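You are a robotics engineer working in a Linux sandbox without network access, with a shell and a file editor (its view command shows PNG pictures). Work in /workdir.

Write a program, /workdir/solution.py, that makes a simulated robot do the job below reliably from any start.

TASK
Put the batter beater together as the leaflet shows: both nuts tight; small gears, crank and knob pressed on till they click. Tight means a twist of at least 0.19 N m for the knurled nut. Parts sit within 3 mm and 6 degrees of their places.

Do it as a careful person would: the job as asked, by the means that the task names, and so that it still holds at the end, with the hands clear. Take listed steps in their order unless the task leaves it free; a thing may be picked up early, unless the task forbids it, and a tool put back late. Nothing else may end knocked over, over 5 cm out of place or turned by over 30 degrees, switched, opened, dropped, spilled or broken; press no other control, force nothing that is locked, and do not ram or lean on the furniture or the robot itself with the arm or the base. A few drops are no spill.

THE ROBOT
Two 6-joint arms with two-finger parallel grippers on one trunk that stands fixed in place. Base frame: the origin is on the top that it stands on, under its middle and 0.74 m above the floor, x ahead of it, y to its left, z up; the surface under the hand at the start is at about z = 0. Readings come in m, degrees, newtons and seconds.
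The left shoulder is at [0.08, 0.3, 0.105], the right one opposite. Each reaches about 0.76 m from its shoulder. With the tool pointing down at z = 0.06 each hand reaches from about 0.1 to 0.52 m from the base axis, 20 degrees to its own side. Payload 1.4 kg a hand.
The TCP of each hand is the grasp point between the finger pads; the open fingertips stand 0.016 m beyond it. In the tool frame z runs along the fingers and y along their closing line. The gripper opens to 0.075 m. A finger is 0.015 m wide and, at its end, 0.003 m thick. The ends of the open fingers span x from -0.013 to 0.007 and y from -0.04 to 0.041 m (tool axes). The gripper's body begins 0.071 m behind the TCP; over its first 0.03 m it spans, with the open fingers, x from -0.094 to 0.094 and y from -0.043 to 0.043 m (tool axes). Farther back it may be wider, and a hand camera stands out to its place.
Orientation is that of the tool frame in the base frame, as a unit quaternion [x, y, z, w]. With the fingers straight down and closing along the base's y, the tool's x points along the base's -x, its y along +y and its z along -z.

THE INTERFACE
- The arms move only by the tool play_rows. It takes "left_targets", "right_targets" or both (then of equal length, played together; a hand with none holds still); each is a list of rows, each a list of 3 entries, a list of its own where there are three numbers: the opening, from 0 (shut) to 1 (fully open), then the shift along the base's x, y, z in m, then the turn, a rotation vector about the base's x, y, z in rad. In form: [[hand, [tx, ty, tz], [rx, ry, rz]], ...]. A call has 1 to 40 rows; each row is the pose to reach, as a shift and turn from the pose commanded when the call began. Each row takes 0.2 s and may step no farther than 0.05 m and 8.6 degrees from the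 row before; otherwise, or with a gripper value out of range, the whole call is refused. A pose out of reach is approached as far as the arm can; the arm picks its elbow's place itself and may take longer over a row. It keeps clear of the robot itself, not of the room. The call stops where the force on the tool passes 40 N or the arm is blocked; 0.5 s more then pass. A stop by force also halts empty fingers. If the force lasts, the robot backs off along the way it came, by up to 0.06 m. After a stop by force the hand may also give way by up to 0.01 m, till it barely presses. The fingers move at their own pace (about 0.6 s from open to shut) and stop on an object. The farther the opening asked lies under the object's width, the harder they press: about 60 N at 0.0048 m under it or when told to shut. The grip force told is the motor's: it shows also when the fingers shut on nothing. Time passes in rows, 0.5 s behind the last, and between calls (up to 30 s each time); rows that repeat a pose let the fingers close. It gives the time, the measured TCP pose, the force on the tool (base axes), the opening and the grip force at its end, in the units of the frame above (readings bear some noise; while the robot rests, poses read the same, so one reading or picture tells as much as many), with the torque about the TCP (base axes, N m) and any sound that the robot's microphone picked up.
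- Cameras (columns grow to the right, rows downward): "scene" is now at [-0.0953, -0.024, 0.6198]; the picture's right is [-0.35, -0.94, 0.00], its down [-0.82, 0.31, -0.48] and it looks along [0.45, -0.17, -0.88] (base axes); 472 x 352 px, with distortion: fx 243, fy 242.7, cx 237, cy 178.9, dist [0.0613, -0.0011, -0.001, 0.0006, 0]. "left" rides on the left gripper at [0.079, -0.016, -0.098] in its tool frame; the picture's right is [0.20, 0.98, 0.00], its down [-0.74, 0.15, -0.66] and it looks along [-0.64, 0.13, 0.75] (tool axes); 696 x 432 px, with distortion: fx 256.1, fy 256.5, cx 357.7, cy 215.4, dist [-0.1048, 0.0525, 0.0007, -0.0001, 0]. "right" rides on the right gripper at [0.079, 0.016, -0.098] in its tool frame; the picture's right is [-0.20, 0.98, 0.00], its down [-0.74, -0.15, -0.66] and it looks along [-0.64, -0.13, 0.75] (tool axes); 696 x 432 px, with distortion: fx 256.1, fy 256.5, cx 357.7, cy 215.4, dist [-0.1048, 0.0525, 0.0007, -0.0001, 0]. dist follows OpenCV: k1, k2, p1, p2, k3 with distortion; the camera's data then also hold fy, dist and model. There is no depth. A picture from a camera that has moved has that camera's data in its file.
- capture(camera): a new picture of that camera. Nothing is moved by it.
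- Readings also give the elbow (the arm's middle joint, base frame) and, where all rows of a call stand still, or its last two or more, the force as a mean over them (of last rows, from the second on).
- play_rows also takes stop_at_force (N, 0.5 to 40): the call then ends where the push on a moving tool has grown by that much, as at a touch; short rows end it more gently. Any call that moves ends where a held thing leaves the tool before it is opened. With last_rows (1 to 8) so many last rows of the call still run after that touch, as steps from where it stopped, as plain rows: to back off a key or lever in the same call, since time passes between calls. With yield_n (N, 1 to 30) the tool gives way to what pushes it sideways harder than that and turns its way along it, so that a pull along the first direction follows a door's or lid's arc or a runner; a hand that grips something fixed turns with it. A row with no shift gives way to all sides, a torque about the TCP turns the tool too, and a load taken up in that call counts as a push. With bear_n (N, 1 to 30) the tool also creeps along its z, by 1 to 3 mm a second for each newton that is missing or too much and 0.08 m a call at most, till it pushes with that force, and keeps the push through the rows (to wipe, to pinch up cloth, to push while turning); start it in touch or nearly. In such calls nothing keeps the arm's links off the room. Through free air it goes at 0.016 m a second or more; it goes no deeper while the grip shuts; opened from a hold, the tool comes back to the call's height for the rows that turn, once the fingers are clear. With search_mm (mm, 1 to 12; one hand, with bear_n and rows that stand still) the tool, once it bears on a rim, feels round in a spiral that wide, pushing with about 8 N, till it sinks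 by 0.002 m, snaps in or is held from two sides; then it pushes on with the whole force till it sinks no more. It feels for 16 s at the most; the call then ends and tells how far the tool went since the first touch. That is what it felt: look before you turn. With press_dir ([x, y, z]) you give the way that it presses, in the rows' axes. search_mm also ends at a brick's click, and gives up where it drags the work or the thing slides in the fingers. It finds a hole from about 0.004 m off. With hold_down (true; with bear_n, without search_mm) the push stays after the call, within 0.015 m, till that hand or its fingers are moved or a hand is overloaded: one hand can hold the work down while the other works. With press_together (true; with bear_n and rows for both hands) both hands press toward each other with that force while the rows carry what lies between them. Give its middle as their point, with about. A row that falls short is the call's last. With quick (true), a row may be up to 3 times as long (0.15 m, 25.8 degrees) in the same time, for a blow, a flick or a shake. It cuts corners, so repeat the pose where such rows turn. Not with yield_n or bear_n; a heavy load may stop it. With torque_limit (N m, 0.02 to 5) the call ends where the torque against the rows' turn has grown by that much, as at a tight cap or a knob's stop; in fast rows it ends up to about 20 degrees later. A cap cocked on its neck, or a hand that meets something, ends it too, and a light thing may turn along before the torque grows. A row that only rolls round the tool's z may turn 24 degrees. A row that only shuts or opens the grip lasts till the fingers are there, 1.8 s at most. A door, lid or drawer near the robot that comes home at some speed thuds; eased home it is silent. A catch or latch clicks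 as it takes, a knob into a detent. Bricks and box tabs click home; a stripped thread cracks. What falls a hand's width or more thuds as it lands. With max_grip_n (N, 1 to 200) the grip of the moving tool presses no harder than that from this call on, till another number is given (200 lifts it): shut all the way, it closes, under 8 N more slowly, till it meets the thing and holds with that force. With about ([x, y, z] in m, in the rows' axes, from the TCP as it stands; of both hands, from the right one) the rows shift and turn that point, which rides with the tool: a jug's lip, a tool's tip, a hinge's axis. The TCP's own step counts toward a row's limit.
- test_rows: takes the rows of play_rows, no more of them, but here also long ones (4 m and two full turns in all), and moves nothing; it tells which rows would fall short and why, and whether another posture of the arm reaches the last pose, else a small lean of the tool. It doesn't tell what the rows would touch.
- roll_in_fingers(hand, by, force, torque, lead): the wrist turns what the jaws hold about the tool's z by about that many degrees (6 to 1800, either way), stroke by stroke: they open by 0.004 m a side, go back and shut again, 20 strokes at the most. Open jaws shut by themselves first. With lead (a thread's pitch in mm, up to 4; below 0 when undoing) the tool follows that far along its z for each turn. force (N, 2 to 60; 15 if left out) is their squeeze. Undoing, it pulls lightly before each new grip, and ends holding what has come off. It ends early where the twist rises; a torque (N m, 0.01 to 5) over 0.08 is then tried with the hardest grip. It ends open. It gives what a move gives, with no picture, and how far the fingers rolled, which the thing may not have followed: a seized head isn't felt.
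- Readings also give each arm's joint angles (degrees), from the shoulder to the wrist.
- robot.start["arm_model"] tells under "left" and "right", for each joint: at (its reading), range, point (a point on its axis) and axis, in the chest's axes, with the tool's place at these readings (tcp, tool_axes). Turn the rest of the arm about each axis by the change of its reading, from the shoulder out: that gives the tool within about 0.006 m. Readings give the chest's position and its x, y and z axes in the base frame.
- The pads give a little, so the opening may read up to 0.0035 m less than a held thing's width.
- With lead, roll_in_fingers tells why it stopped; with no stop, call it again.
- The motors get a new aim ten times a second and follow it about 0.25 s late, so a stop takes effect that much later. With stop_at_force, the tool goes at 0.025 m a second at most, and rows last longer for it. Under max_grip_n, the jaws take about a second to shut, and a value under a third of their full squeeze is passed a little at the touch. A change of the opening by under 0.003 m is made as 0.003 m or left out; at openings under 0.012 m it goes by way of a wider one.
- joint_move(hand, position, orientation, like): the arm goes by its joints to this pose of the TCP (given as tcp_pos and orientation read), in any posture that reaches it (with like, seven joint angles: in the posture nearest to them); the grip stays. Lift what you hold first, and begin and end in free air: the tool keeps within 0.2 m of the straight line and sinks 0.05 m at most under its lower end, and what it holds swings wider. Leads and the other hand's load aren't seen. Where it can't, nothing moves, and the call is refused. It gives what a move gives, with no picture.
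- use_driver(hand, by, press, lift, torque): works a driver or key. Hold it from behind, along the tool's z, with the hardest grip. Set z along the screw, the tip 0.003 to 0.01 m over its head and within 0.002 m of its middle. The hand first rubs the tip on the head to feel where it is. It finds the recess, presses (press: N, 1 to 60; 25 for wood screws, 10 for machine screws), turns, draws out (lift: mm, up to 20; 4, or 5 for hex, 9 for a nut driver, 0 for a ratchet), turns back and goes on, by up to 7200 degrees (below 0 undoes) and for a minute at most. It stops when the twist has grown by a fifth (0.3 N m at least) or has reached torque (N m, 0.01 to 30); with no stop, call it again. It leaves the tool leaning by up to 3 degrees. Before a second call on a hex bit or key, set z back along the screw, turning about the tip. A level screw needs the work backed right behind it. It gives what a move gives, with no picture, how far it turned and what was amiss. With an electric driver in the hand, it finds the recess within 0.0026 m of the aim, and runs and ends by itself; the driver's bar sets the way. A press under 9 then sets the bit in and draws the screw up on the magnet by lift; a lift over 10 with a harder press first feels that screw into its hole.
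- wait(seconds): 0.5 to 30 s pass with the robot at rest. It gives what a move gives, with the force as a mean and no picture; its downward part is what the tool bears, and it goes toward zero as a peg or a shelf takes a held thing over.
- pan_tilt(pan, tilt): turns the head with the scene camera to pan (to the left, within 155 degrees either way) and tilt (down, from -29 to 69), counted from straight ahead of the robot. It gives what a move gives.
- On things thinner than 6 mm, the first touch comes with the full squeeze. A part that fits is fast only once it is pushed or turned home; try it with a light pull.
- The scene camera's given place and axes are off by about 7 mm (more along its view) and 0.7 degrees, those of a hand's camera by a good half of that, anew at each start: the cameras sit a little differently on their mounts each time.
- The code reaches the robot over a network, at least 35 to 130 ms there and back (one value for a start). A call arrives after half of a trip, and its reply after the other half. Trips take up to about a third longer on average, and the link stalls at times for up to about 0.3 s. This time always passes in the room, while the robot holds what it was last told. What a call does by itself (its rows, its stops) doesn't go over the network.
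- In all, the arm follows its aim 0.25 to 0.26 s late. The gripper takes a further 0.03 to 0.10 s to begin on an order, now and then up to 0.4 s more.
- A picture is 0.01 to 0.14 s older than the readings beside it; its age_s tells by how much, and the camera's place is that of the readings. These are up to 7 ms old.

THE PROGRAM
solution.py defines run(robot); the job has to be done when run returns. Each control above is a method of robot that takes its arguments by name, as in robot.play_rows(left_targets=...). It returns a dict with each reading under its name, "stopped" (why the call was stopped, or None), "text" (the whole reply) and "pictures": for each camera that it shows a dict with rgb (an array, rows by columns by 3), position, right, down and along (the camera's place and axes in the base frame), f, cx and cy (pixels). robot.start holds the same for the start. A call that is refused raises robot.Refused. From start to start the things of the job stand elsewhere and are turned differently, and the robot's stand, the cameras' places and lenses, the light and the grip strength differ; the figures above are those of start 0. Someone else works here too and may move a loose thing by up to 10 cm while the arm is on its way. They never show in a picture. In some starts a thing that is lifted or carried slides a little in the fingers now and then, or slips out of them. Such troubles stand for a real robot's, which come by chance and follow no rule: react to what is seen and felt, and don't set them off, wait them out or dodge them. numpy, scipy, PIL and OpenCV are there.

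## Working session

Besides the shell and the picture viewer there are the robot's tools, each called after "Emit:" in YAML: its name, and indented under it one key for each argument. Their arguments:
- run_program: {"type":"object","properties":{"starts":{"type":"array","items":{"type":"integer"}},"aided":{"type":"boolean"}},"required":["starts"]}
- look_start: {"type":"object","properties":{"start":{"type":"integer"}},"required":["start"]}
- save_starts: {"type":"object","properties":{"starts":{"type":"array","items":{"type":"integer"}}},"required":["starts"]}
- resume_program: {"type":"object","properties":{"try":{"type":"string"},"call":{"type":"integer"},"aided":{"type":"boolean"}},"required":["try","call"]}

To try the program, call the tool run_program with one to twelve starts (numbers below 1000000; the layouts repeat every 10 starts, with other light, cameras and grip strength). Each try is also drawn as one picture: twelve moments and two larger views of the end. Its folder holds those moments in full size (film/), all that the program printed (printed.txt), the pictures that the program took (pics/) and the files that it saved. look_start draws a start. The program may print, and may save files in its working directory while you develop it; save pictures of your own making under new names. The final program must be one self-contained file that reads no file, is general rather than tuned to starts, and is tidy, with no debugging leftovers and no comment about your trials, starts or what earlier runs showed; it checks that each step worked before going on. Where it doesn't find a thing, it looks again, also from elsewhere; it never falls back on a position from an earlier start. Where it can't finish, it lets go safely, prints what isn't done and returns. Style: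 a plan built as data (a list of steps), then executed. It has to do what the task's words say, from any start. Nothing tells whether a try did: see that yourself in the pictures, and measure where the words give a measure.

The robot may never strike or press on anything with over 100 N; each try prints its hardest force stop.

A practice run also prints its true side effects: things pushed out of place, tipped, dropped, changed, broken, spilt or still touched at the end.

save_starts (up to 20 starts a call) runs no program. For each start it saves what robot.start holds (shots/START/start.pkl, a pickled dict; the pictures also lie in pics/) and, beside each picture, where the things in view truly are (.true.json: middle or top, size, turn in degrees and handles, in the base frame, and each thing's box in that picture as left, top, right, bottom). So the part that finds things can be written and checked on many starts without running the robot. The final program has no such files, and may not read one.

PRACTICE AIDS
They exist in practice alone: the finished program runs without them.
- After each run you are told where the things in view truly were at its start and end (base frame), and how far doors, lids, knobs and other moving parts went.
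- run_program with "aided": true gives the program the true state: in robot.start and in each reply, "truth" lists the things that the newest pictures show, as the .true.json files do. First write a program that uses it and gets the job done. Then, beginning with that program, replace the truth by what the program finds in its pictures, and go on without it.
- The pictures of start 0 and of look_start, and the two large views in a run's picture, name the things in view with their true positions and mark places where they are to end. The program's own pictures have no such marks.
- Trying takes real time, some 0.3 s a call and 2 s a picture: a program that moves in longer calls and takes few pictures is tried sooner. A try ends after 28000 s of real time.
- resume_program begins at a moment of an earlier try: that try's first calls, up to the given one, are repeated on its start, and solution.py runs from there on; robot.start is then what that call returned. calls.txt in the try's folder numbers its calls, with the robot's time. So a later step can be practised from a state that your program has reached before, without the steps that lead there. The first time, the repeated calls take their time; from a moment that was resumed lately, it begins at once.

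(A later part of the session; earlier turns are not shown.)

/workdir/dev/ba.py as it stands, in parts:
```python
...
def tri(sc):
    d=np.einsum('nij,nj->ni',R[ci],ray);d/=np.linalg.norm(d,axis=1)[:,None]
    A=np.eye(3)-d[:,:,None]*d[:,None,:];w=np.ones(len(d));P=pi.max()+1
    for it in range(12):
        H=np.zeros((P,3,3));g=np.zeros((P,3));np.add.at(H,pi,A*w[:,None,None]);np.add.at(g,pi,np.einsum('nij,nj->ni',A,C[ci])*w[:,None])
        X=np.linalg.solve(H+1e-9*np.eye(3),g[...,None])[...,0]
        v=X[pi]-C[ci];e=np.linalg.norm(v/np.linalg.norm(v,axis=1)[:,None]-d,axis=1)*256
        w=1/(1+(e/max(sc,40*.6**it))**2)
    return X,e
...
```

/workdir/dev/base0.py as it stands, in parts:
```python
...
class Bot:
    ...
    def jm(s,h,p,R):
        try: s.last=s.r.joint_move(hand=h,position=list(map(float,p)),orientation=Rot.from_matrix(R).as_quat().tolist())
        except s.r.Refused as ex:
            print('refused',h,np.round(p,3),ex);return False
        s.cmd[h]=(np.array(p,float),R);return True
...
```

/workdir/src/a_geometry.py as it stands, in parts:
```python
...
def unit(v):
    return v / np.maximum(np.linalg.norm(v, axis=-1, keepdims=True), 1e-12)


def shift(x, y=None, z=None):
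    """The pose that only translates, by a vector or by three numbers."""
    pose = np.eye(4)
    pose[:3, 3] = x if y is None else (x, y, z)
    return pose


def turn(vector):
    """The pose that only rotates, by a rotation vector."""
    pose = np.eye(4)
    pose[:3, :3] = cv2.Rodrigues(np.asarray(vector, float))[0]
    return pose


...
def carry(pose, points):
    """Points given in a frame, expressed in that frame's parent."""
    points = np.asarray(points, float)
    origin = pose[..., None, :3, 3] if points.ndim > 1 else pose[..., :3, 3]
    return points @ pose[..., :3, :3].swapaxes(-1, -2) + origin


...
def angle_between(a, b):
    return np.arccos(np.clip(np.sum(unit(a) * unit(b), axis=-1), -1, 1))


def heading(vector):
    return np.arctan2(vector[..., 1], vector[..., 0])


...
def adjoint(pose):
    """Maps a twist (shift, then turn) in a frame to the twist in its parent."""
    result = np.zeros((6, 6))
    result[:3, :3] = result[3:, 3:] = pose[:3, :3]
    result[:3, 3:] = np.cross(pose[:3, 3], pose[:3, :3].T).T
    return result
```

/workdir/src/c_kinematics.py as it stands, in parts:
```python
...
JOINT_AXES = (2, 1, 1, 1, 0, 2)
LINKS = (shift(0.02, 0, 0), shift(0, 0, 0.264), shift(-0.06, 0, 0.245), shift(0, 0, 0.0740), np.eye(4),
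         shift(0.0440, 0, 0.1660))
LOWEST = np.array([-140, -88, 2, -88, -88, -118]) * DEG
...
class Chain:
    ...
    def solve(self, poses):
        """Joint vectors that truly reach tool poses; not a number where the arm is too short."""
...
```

```bash
cd /workdir; sed -i 's/shift(0.0440, 0, 0.1660)/shift(0.044, 0, 0.1663)/; s/shift(0, 0, 0.0740)/shift(0, 0, 0.074)/' src/c_kinematics.py
cat > src/b1_solids.py <<'EOF'


# ---------------------------------------------------------------- solid models

FACES = 20


def hull(points):
    """A convex solid as a fixed number of bounding planes."""
    planes = np.unique(ConvexHull(points).equations.round(7), axis=0)
    return planes[np.arange(FACES) % len(planes)]


def hidden(eye, points, solids):
    """Which points lie behind one of the convex solids."""
    if not len(solids) or not len(points):
        return np.zeros(len(points), bool)
    planes = solids.reshape(-1, 4).astype(np.float32)
    rays = points - eye
    rays = (rays - 0.4 * MM * unit(rays)).astype(np.float32)
    slope = planes[:, :3] @ rays.T + np.float32(1e-12)
    reach = (-(planes[:, :3] @ eye + planes[:, 3]).astype(np.float32)[:, None] / slope).reshape(len(solids), FACES, -1)
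    slope = slope.reshape(reach.shape)
    enter = np.where(slope < 0, reach, 0).max(axis=1)
    leave = np.where(slope > 0, reach, 1).min(axis=1)
    return (np.maximum(enter, 0) < np.minimum(leave, 1)).any(axis=0)


def box_corners(low, high):
    return np.array(list(itertools.product(*zip(low, high))), float)


class Round:
    """An upright piece, given in mm: a profile of (radius, height) swept round a point or a rectangle.

    The kind "hole" only has rims, "wall" is a thin shell, and "room" takes up space without an outline.
    """

    def __init__(self, profile, at=(0, 0), half=(0, 0), kind="solid"):
        self.profile = np.array(profile, float) * MM
        self.at, self.half, self.kind = np.array(at) * MM, np.array(half) * MM, kind
        ends = self.profile[[0, -1]] * [0, 1]
        self.sides = unit(np.diff(np.vstack([ends[0], self.profile, ends[1]]), axis=0))

    def outline(self, radius, step):
        """Points of the core, outward directions, for the cross-section of this radius."""
        count = max(3, int(radius * np.pi / 2 / step))
        cores, outs = [], []
        for quarter, corner in enumerate(([1, 1], [-1, 1], [-1, -1], [1, -1])):
            angles = (quarter + (np.arange(count) + 0.5) / count) * np.pi / 2
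            cores.append(np.tile(self.half * corner, (count, 1)))
            outs.append(np.c_[np.cos(angles), np.sin(angles)])
            out = np.round([np.cos((quarter + 1) * np.pi / 2), np.sin((quarter + 1) * np.pi / 2)])
            run = np.abs(out[::-1]) * self.half
            along = np.linspace(-1, 1, int(1.2 * run.sum() / step))
            cores.append(out * self.half + along[:, None] * run)
            outs.append(np.tile(out, (len(along), 1)))
        return np.vstack(cores) + self.at, np.vstack(outs)

    def edges(self, eye, step):
        """Rows of point, direction, weight and place in the profile for what may show as an edge."""
        rows = [np.zeros((0, 8))]
        if self.kind == "room":
            return rows[0]
        for index, (radius, height) in enumerate(self.profile):
            core, out = self.outline(radius, step)
            flat = core + radius * out
            away, above = np.sum((eye[:2] - flat) * out, axis=1), eye[2] - height
            below_side, above_side = self.sides[index:index + 2]
            first, second = (side[1] * away - side[0] * above > 0 for side in (below_side, above_side))
            bend = below_side[0] * above_side[1] - below_side[1] * above_side[0]
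            if self.kind == "hole":
                weight = np.full(len(flat), float((above > 0) == (index > 0)))
            else:
                weight = (first != second) * (bend > 0) + (first & second) * (abs(bend) > 0.5) * 0.4
            rows.append(np.c_[flat, np.full(len(flat), height), -out[:, 1], out[:, 0], 0 * weight, weight,
                              np.full(len(flat), index)][weight > 0])
        if self.kind != "hole":
            rows += self.flanks(eye, step)
        return np.vstack(rows)

    def flanks(self, eye, step):
        rows = []
        corners = np.unique(box_corners(-self.half, self.half), axis=0)
        for index, (low, high) in enumerate(zip(self.profile, self.profile[1:])):
            rise = high - low
            count = int(round(np.linalg.norm(rise) / step))
            if rise[1] < 0.5 * MM or not count:
                continue
            share = (np.arange(count) + 0.5) / count
            section = low + share[:, None] * rise
            for corner in corners:
                toward = eye[:2] - self.at - corner
                cosine = (low[0] + rise[0] / rise[1] * (eye[2] - low[1])) / np.linalg.norm(toward)
                if abs(cosine) >= 1:
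                    continue
                for angle in heading(toward) + np.arccos(cosine) * np.array([1, -1]):
                    out = np.array([np.cos(angle), np.sin(angle)])
                    if (out * corner >= 0).all():
                        rest = np.tile([*unit(np.r_[rise[0] * out, rise[1]]), 1], (count, 1))
                        rows.append(np.c_[self.at + corner + section[:, :1] * out, section[:, 1], rest, index + share])
        return rows

    def solids(self):
        """Convex solids just inside the piece, for what it hides."""
        if self.kind in ("hole", "room"):
            return []
        angles = (np.arange(16) + 0.5) * np.pi / 8
        out = np.c_[np.cos(angles), np.sin(angles)]
        core = self.at + np.sign(out) * self.half
        solids = []
        for low, high in zip(self.profile, self.profile[1:]):
            if high[1] - low[1] < 1.1 * MM:
                continue
            ends = [(low[0] - 0.2 * MM, low[1] + 0.1 * MM), (high[0] - 0.2 * MM, high[1] - 0.1 * MM)]
            rings = np.array([np.c_[core + (r - cut) * out, np.full(16, z)] for r, z in ends for cut in (0, 0.5 * MM)])
            if self.kind == "wall":
                solids += [hull(rings[:, [k - 1, k]].reshape(-1, 3)) for k in range(16)]
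            else:
                solids.append(hull(rings[::2].reshape(-1, 3)))
        return solids

    def surface(self):
        """Points on the skin, for keeping clear of it."""
        if self.kind == "hole":
            return np.zeros((0, 3))
        step = np.clip(0.08 * (self.half.max() + self.profile[:, 0].max()), 2.5 * MM, 5 * MM)
        path = self.profile if self.kind == "wall" else np.vstack([self.profile[0] * [0, 1], self.profile,
                                                                   self.profile[-1] * [0, 1]])
        points = []
        for low, high in zip(path, path[1:]):
            for radius, height in np.linspace(low, high, 2 + int(np.linalg.norm(high - low) / step)):
                core, out = self.outline(radius, step)
                points.append(np.c_[core + radius * out, np.full(len(out), height)])
        if self.half.all():
            grid = [np.linspace(a - h, a + h, 2 + int(2 * h / step)) for a, h in zip(self.at, self.half)]
            points.append(np.array(list(itertools.product(*grid, self.profile[[0, -1], 1]))))
        points = np.vstack(points)
        return points[np.unique((points / (0.7 * step)).round(), axis=0, return_index=True)[1]]


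class Shape:
    """A rigid thing made of upright pieces."""

    def __init__(self, *pieces):
        self.pieces = pieces
        self.solids = np.array([solid for piece in pieces for solid in piece.solids()])
        self.cloud = np.vstack([piece.surface() for piece in pieces])
        self.middle = (self.cloud.min(axis=0) + self.cloud.max(axis=0)) / 2
        self.radius = np.linalg.norm(self.cloud - self.middle, axis=1).max()
        self.height = self.cloud[:, 2].max()
        self.is_round = not any(piece.at.any() or piece.half.any() for piece in pieces)

    def edges(self, eye, spacing):
        """Edge rows as seen from the eye, about this angle apart, with their piece's number."""
        rows = []
        for number, piece in enumerate(self.pieces):
            distance = max(np.linalg.norm(eye - [*piece.at, piece.profile[:, 1].mean()]), 0.08)
            found = piece.edges(eye, spacing * distance)
            rows.append(np.c_[found, np.full(len(found), number)])
        return np.vstack(rows)


class Gripper:
    """The fingers at a given gap and the hand behind them, in the tool's frame."""

    NEAR_EDGE = np.array([(3.2, 2.2, 14.5), (3.6, 7.6, -12), (4.0, 23.0, -53), (4.0, 24.4, -63)]) * MM
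    INNER_EDGE = np.array([(3.2, 0.0, 14.5), (3.6, 0.5, -12), (4.0, 2.6, -53), (4.0, 3.6, -63)]) * MM
    FAR_EDGE = np.array([(-8.0, 0.0, 14.5), (-29.0, 0.5, -12), (-62.0, 2.6, -53), (-70.0, 3.6, -63)]) * MM

    def __init__(self, gap):
        self.lines, solids = [], []
        for side in (1, -1):
            near, inner, far = ((edge + gap / 2 * Y) * [1, side, 1]
                                for edge in (self.NEAR_EDGE, self.INNER_EDGE, self.FAR_EDGE))
            self.lines += [edge[k:k + 2] for edge in (near, far) for k in (0, 1)]
            back = np.c_[far[:, 0], near[:, 1:]]
            for k in range(3):
                corners = np.vstack([edge[k:k + 2] for edge in (near, inner, far, back)])
                solids.append(hull(corners + 0.8 * MM * np.sign(corners - corners.mean(axis=0))))
        solids.append(hull(box_corners((-0.094, -0.063, -0.1), (0.007, 0.063, -0.064))))
        solids.append(hull(box_corners((-0.078, -0.034, -0.2), (-0.01, 0.034, -0.1))))
        self.solids = np.array(solids)

    def edges(self, eye, spacing):
        rows = []
        for number, (start, end) in enumerate(self.lines):
            share = np.linspace(0.06, 0.94, 14)
            rows.append(np.c_[start + share[:, None] * (end - start), np.tile([*unit(end - start), 1], (14, 1)),
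                              share, np.full(14, number)])
        return np.vstack(rows)
EOF
cat > src/b2_shapes.py <<'EOF'


def rod(radius, low, high, tip=0.0, **where):
    """A cylinder, with a chamfer of the given size at its top."""
    top = [(radius, high - tip), (radius - tip, high)] if tip else [(radius, high)]
    return Round([(radius, low)] + top, **where)


def hole(radius, low, high, at=(0, 0)):
    return Round([(radius, low), (radius, high)], at, kind="hole")


def plate(length, width, corner, low, high, at=(0, 0)):
    return rod(corner, low, high, at=at, half=(length / 2 - corner, width / 2 - corner))


POSTS = ((90, 0), (-90, 0))
SHAFTS = ((30, 0), (-30, 0))
CRANK_PIN = (60, 0)
SHAPES = {
    "stand": Shape(plate(230, 135, 25, 0, 12),
                   *(Round([(5, 12), (5, 112), (3, 113), (3, 163), (2, 164)], at) for at in POSTS)),
    "pot": Shape(Round([(58, 0), (66, 82), (67, 85)], kind="wall"),
                 *(rod(2, 2, 32, 0.8, at=at) for at in SHAFTS),
                 *(plate(42, 36, 8, 70, 78, (side * 86.5, 0)) for side in (1, -1)),
                 *(hole(7, 70, 78, at) for at in POSTS)),
    "beater": Shape(Round([(5.5, 0), (5.5, 88), (2.6, 90), (2.6, 112), (1.5, 114)]),
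                    Round([(12, 3), (21, 18), (21, 42), (10, 60)], kind="room")),
    "bridge": Shape(plate(212, 44, 12, 0, 8), rod(3, 8, 23, 1), *(hole(3.5, 0, 8, at) for at in POSTS + SHAFTS)),
    "small gear": Shape(Round([(8.5, 0), (8.5, 8), (7, 8), (7, 17.5), (6, 18.5)]), rod(12, 0, 8, kind="room")),
    "drive gear": Shape(Round([(19, 0), (19, 7), (7.5, 7), (7.5, 34), (6, 35.5), (3.3, 35.5), (3.3, 44), (2.3, 45)]),
                        rod(22.5, 0, 7, kind="room")),
    "sleeve": Shape(rod(7.5, 0, 21), hole(4, 0, 21)),
    "cover": Shape(plate(212, 50, 12, 0, 8), hole(8.5, 0, 8), *(hole(3.8, 0, 8, at) for at in POSTS)),
    "nut": Shape(rod(12, 0, 12, 0.8), hole(3.3, 0, 12)),
    "crank": Shape(rod(10.5, 0, 13), plate(62, 14, 4, 0, 10, (35.5, 0)), rod(3, 10, 30, 0.8, at=CRANK_PIN)),
    "knob": Shape(Round([(7.5, 0), (8, 17), (11.5, 23), (12.5, 29), (11.3, 34), (7.5, 37.8), (3, 39)])),
    "board": Shape(plate(280, 210, 1, 0, 8)),
}
EOF
cat > src/d_vision.py <<'EOF'


# ---------------------------------------------------------------- pictures and fitting

class Picture:
    """One camera's picture with its lens, and what the arms did when it was taken."""

    def __init__(self, camera, data, joints, gaps):
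        self.camera, self.joints, self.gaps = camera, joints, gaps
        self.rgb = np.asarray(data["rgb"], np.uint8)
        self.size = np.array(self.rgb.shape[1::-1])
        self.focal = np.array([data["f"], data.get("fy", data["f"])])
        self.centre = np.array([data["cx"], data["cy"]])
        self.lens = np.array(data.get("dist", np.zeros(5)), float)
        self.pose = shift(data["position"])
        self.pose[:3, :3] = Rotation.from_matrix(np.c_[data["right"], data["down"], data["along"]]).as_matrix()
        self.slopes = None

    def pixels(self, local):
        """Pixels of points given in the camera's frame; points out of its sight land outside."""
        flat = local[..., :2] / np.maximum(local[..., 2:], 1e-3)
        flat = flat / np.maximum(1, np.linalg.norm(flat, axis=-1, keepdims=True) / 2)
        a, b = flat[..., 0], flat[..., 1]
        k1, k2, p1, p2, k3 = self.lens
        square = a * a + b * b
        scale = 1 + square * (k1 + square * (k2 + square * k3))
        bent = [a * scale + 2 * p1 * a * b + p2 * (square + 2 * a * a),
                b * scale + p1 * (square + 2 * b * b) + 2 * p2 * a * b]
        return np.where(local[..., 2:] > 0.01, np.stack(bent, axis=-1) * self.focal + self.centre, -1e3)

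    def project(self, points):
        return self.pixels(carry(inv(self.pose), points))

    def rays(self, pixels):
        """Directions in the camera's frame, with a depth of one."""
        matrix = np.array([[self.focal[0], 0, self.centre[0]], [0, self.focal[1], self.centre[1]], [0, 0, 1]])
        flat = cv2.undistortPointsIter(np.array(pixels, float).reshape(-1, 1, 2), matrix, self.lens, None, None,
                                       (cv2.TERM_CRITERIA_COUNT, 15, 0))[:, 0]
        return np.c_[flat, np.ones(len(flat))]

    def shows(self, pixels, margin=4):
        return ((pixels > margin) & (pixels < self.size - 1 - margin)).all(axis=-1)

    def prepare(self):
        """Colour gradients, and a map of edge directions that is alike for faint and strong edges."""
        if self.slopes is None:
            image = cv2.GaussianBlur(self.rgb.astype(np.float32), (0, 0), 0.6)
            image *= 130 / max(np.percentile(image, 70), 1)
            self.slopes = [cv2.Scharr(image, cv2.CV_32F, dx, 1 - dx) / 32 for dx in (1, 0)]
            across, down = self.slopes
            xx, yy, xy = (cv2.GaussianBlur((a * b).sum(axis=2), (0, 0), 0.6)
                          for a, b in ((across, across), (down, down), (across, down)))
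            scale = 0.5 * (xx + yy) + 0.5 * cv2.dilate(xx + yy, np.ones((3, 3), np.uint8)) + 25
            self.grain = np.dstack([(xx - yy) / scale, 2 * xy / scale])

    def agreement(self, pixels, normals):
        """From -1 to 1: how well the picture has an edge with that normal at those pixels."""
        self.prepare()
        grain = sample(self.grain, pixels)
        return grain[..., 0] * (normals[:, 0] ** 2 - normals[:, 1] ** 2) + 2 * grain[..., 1] * normals.prod(axis=1)

    def crossings(self, pixels, normals, reach):
        """Offsets in pixels and strengths of the clearest edges along each normal."""
        self.prepare()
        offsets = np.arange(-reach - 0.5, reach + 0.6, 0.5)
        line = pixels[:, None] + offsets[:, None] * normals[:, None]
        tangents = (normals @ [[0, 1], [-1, 0]])[:, None]
        across, down = (sum(sample(slope, line + k * tangents) for k in (-1, 0, 1)) / 3 for slope in self.slopes)
        nx, ny = normals.T[:, :, None, None]
        strength = np.linalg.norm(across * nx + down * ny, axis=2)
        skew = np.linalg.norm(across * ny - down * nx, axis=2)[:, 1:-1]
        before, here, after = strength[:, :-2], strength[:, 1:-1], strength[:, 2:]
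        place = offsets[1:-1] + 0.25 * (before - after) / np.minimum(before - 2 * here + after, -1e-6)
        clear = np.maximum(here ** 2 - 2 * skew ** 2 - 2, 0) / (here ** 2 + 30) * ((here > before) & (here >= after))
        best = np.argsort(-clear * np.exp(-0.5 * (offsets[1:-1] / reach) ** 2), axis=1)[:, :4]
        return np.take_along_axis(place.clip(-99, 99), best, 1), np.take_along_axis(clear, best, 1)


def sample(image, pixels):
    """Bilinear values of an image at an array of pixels."""
    flat = pixels.reshape(-1, 2).astype(np.float32)
    grid = np.vstack([flat, np.zeros((-len(flat) % 1024, 2), np.float32)]).reshape(-1, 1024, 2)
    values = cv2.remap(image, grid, None, cv2.INTER_LINEAR) if len(flat) else image[:0]
    return values.reshape((-1,) + image.shape[2:])[:len(flat)].reshape(pixels.shape[:-1] + image.shape[2:])


def moved_solids(solids, pose):
    return solids @ inv(pose)


class Fit:
    """Finds the poses of cameras and things that best explain the edges in some pictures.

    A frame is a list of factors: fixed poses, and small motions that are linear in the unknowns.
    The unknowns are scaled so that each is expected within about one of zero.
    """

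    SPACING = 0.01

    def __init__(self):
        self.x = np.zeros(0)
        self.views, self.things = [], []
        self.information = None

    def loose(self, spread, joint=None):
        """A factor that moves by the six spreads (or the columns of a matrix) given, or about a joint's axis."""
        basis = np.asarray(spread, float)
        if joint is not None:
            basis = np.eye(6)[:, [3 + JOINT_AXES[joint]]] * basis
        elif basis.ndim == 1:
            basis = np.diag(basis)[:, basis > 0]
        index = len(self.x) + np.arange(basis.shape[1])
        self.x = np.r_[self.x, np.zeros(len(index))]
        return basis, index

    def motion(self, factor):
        basis, index = factor
        return basis @ self.x[index]

    def evaluate(self, frame):
        """A frame's pose, and its twist in the base frame for each unknown."""
        pose, twists = np.eye(4), np.zeros((6, len(self.x)))
        for factor in frame:
            if isinstance(factor, tuple):
                motion = self.motion(factor)
                pose = pose @ shift(motion[:3])
                twists[:, factor[1]] += adjoint(pose) @ factor[0]
                pose = pose @ turn(motion[3:])
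            else:
                pose = pose @ factor
        return pose, twists

    def pose(self, frame):
        return self.evaluate(frame)[0]

    def view(self, picture, frame, blockers=()):
        """Adds a picture with its camera's frame and the solids that hide things from it."""
        self.views.append((picture, frame, np.reshape(blockers, (-1, FACES, 4))))

    def thing(self, shape, frame, trust=1.0, only=None):
        """Adds a thing, seen by all pictures or only by some, and returns its number."""
        self.things.append((shape, frame, trust, only))
        return len(self.things) - 1

    def trace(self, wanted):
        """For each picture and wanted thing: the visible edge points and how the unknowns move them."""
        placed = [self.evaluate(frame) for _, frame, _, _ in self.things]
        for picture, frame, blockers in self.views:
            camera, camera_twists = self.evaluate(frame)
            picture.pose, eye, back = camera, camera[:3, 3], inv(camera)
            present = [k for k, thing in enumerate(self.things) if thing[3] is None or picture in thing[3]]
            bulky = [k for k in present if isinstance(self.things[k][0], Shape)]
            sight = {k: carry(placed[k][0], self.things[k][0].middle) - eye for k in bulky}
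            width = {k: np.arcsin(min(1, self.things[k][0].radius / np.linalg.norm(sight[k]))) for k in bulky}
            for number in (k for k in wanted if k in present):
                (shape, _, trust, _), (pose, twists) = self.things[number], placed[number]
                if number in bulky and angle_between(sight[number], camera[:3, 2]) > 65 * DEG + width[number]:
                    continue
                rows = shape.edges(carry(inv(pose), eye), self.SPACING)
                points = carry(pose, rows[:, :3])
                keep = picture.shows(picture.pixels(carry(back, points)))
                if number in bulky:
                    solids = [moved_solids(self.things[k][0].solids, placed[k][0]) for k in bulky
                              if angle_between(sight[k], sight[number]) < width[k] + width[number]]
                    keep[keep] = ~hidden(eye, points[keep], np.concatenate([blockers] + solids))
                if keep.sum() < 3:
                    continue
                rows, points = rows[keep], points[keep]
                pixels = picture.pixels(carry(back, points))
                lens = (picture.pixels(carry(back, points + 1e-5 * np.eye(3)[:, None])) - pixels).transpose(1, 2, 0) / 1e-5
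                along = np.einsum("nij,nj->ni", lens, rows[:, 3:6] @ pose[:3, :3].T)
                density = np.linalg.norm(along, axis=1) / np.linalg.norm(lens[:, 0], axis=1)
                yield dict(picture=picture, thing=number, pixels=pixels, rows=rows,
                           normals=unit(along) @ [[0, 1], [-1, 0]], weights=trust * rows[:, 6] * np.minimum(density, 1),
                           lens=np.concatenate([lens, np.cross(points[:, None], lens)], axis=2),
                           twists=twists - camera_twists)

    def seek(self, numbers, index, rng, tries=1500, width=1.3):
        """Moves some unknowns to where these things' outlines agree best with the pictures."""
        traces = list(self.trace(numbers))
        total = sum(len(trace["pixels"]) for trace in traces)
        parts = []
        for trace in traces:
            some = slice(None, None, 1 + total // 500)
            parts.append((trace, some, trace["lens"][some] @ trace["twists"][:, index]))
        if not parts:
            return
        mass = sum(trace["weights"][some].sum() for trace, some, _ in parts)
        guesses = np.vstack([np.zeros(len(index)), width * rng.standard_normal((tries, len(index))) - self.x[index]])
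        for scatter in (0.3, 0.15, 0.07, 0.03, 0):
            score = -0.004 * np.sum((guesses + self.x[index]) ** 2, axis=1)
            for trace, some, moves in parts:
                pixels = trace["pixels"][some] + np.tensordot(guesses, moves, (1, 2))
                score += trace["picture"].agreement(pixels, trace["normals"][some]) @ trace["weights"][some] / mass
            best = guesses[np.argsort(-score)[:tries // 75]]
            guesses = np.vstack([best, best.repeat(14, axis=0) + scatter * rng.standard_normal((14 * len(best), len(index)))])
        self.x[index] += best[0]

    def refine(self, numbers=None, reaches=(3, 1.5), extra=None):
        """Draws the outlines onto the nearest edges; extra gives further information and its pull."""
        numbers = range(len(self.things)) if numbers is None else numbers
        for reach in reaches:
            prior, pull = np.eye(len(self.x)), -self.x
            if extra:
                more = extra(self)
                prior, pull = prior + more[0], pull + more[1]
            groups = []
            for trace in self.trace(numbers):
                used = np.flatnonzero(np.abs(trace["twists"]).sum(axis=0) > 1e-12)
                moves = np.einsum("ni,nij->nj", trace["normals"], trace["lens"])
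                groups.append((used, trace["twists"][:, used], moves, trace["weights"],
                               *trace["picture"].crossings(trace["pixels"], trace["normals"], reach + 1)))
            step = np.zeros(len(self.x))
            for blur in np.geomspace(0.7 * reach, max(0.55, 0.3 * reach), 5):
                information, gradient = prior.copy(), pull.copy()
                for used, twists, moves, weights, places, strengths in groups:
                    likely = strengths * np.exp(-0.5 * ((places - (moves @ (twists @ step[used]))[:, None]) / blur) ** 2)
                    likely *= (weights / (likely.sum(axis=1) + 0.15) / (blur ** 2 + 0.5))[:, None]
                    information[np.ix_(used, used)] += twists.T @ (moves.T * likely.sum(axis=1)) @ moves @ twists
                    gradient[used] += twists.T @ (moves.T @ (likely * places).sum(axis=1))
                step = np.linalg.solve(information, gradient)
            self.x += step
            self.information = information

    def support(self, number):
        """How well a thing's outline is borne out (0 to 1), and how much of it is in sight."""
        total = mass = 0.0
        for trace in self.trace([number]):
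            places, strengths = trace["picture"].crossings(trace["pixels"], trace["normals"], 1.5)
            total += (strengths * np.exp(-0.5 * (places / 0.9) ** 2)).max(axis=1) @ trace["weights"]
            mass += trace["weights"].sum()
        return total / max(mass, 1e-9), mass

    def doubt(self, frame, other, point):
        """Covariance of where a point of one frame lies against another frame."""
        (pose, twists), (_, others) = self.evaluate(frame), self.evaluate(other)
        twists = twists - others
        moves = twists[:3] + np.cross(twists[3:].T, carry(pose, point)).T
        return moves @ np.linalg.solve(self.information, moves.T)
EOF
```

```text
(no output)
```

```bash
cd /workdir && ls -la . src dev v runs
```

```text
.:
total 48
drwxr-xr-x  9 agent agent 4096 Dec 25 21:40 .
drwxr-xr-x 22 root  root  4096 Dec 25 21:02 ..
drwxr-xr-x  2 agent agent 4096 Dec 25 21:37 dev
drwxr-xr-x  2 agent agent 4096 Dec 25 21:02 pics
drwxr-xr-x  9 agent agent 4096 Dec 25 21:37 runs
drwxr-xr-x 12 agent agent 4096 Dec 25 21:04 shots
-rw-r--r--  1 agent agent 5532 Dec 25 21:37 solution.py
drwxr-xr-x  2 agent agent 4096 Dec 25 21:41 src
drwxr-xr-x  3 agent agent 4096 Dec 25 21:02 start0
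drwxr-xr-x  2 agent agent 4096 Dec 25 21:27 v

dev:
total 76
drwxr-xr-x 2 agent agent 4096 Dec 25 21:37 .
drwxr-xr-x 9 agent agent 4096 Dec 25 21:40 ..
-rw-r--r-- 1 agent agent  860 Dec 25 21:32 an4.py
-rw-r--r-- 1 agent agent 2764 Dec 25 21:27 ba.py
-rw-r--r-- 1 agent agent 3499 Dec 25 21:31 base0.py
-rw-r--r-- 1 agent agent  730 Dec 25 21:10 cam0.py
-rw-r--r-- 1 agent agent 1204 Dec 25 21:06 ex1.py
-rw-r--r-- 1 agent agent 1378 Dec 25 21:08 ex2.py
-rw-r--r-- 1 agent agent 1476 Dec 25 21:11 ex3.py
-rw-r--r-- 1 agent agent 1421 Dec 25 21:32 ex4.py
-rw-r--r-- 1 agent agent  576 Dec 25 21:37 ex5.py
-rw-r--r-- 1 agent agent 1317 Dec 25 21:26 fitk.py
-rw-r--r-- 1 agent agent 2556 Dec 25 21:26 fitk2.py
-rw-r--r-- 1 agent agent 1796 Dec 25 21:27 fitk3.py
-rw-r--r-- 1 agent agent 1457 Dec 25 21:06 kin.py
-rw-r--r-- 1 agent agent  856 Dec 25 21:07 mont.py
-rw-r--r-- 1 agent agent 2373 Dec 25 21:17 sfm.py
-rw-r--r-- 1 agent agent  629 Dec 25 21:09 show.py
-rw-r--r-- 1 agent agent  664 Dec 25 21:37 zoom.py

runs:
total 36
drwxr-xr-x 9 agent agent 4096 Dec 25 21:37 .
drwxr-xr-x 9 agent agent 4096 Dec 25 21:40 ..
drwxr-xr-x 4 agent agent 4096 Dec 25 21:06 002_start0
drwxr-xr-x 4 agent agent 4096 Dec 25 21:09 003_start0
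drwxr-xr-x 4 agent agent 4096 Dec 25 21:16 004_start0
drwxr-xr-x 4 agent agent 4096 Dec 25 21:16 004_start3
drwxr-xr-x 4 agent agent 4096 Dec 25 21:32 005_start0
drwxr-xr-x 4 agent agent 4096 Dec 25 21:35 006_start0
drwxr-xr-x 4 agent agent 4096 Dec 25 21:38 007_start0

src:
total 52
drwxr-xr-x 2 agent agent  4096 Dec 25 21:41 .
drwxr-xr-x 9 agent agent  4096 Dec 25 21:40 ..
-rw-r--r-- 1 agent agent  2527 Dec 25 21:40 a_geometry.py
-rw-r--r-- 1 agent agent  9621 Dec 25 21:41 b1_solids.py
-rw-r--r-- 1 agent agent  2058 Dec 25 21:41 b2_shapes.py
-rw-r--r-- 1 agent agent  4188 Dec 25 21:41 c_kinematics.py
-rw-r--r-- 1 agent agent 13297 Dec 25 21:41 d_vision.py

v:
total 24940
drwxr-xr-x 2 agent agent    4096 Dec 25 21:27 .
drwxr-xr-x 9 agent agent    4096 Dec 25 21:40 ..
-rw-r--r-- 1 agent agent 3484964 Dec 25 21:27 S_004_start0.pkl
-rw-r--r-- 1 agent agent 3484964 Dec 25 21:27 S_004_start3.pkl
-rw-r--r-- 1 agent agent 2156468 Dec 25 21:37 a.png
-rw-r--r-- 1 agent agent  513339 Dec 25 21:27 ba_004_start0.pkl
-rw-r--r-- 1 agent agent  513868 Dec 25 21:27 ba_004_start3.pkl
-rw-r--r-- 1 agent agent 3070483 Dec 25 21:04 grid0.png
-rw-r--r-- 1 agent agent 3264119 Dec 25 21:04 grid4.png
-rw-r--r-- 1 agent agent 1650457 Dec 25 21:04 grid8.png
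-rw-r--r-- 1 agent agent    1557 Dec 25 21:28 o0
-rw-r--r-- 1 agent agent    4752 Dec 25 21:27 o1
-rw-r--r-- 1 agent agent    2062 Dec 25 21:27 o2
-rw-r--r-- 1 agent agent    1562 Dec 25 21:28 o3
-rw-r--r-- 1 agent agent 1576990 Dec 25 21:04 s0.png
-rw-r--r-- 1 agent agent 2861216 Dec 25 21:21 tracks_004_start0.pkl
-rw-r--r-- 1 agent agent 2912345 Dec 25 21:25 tracks_004_start3.pkl
```

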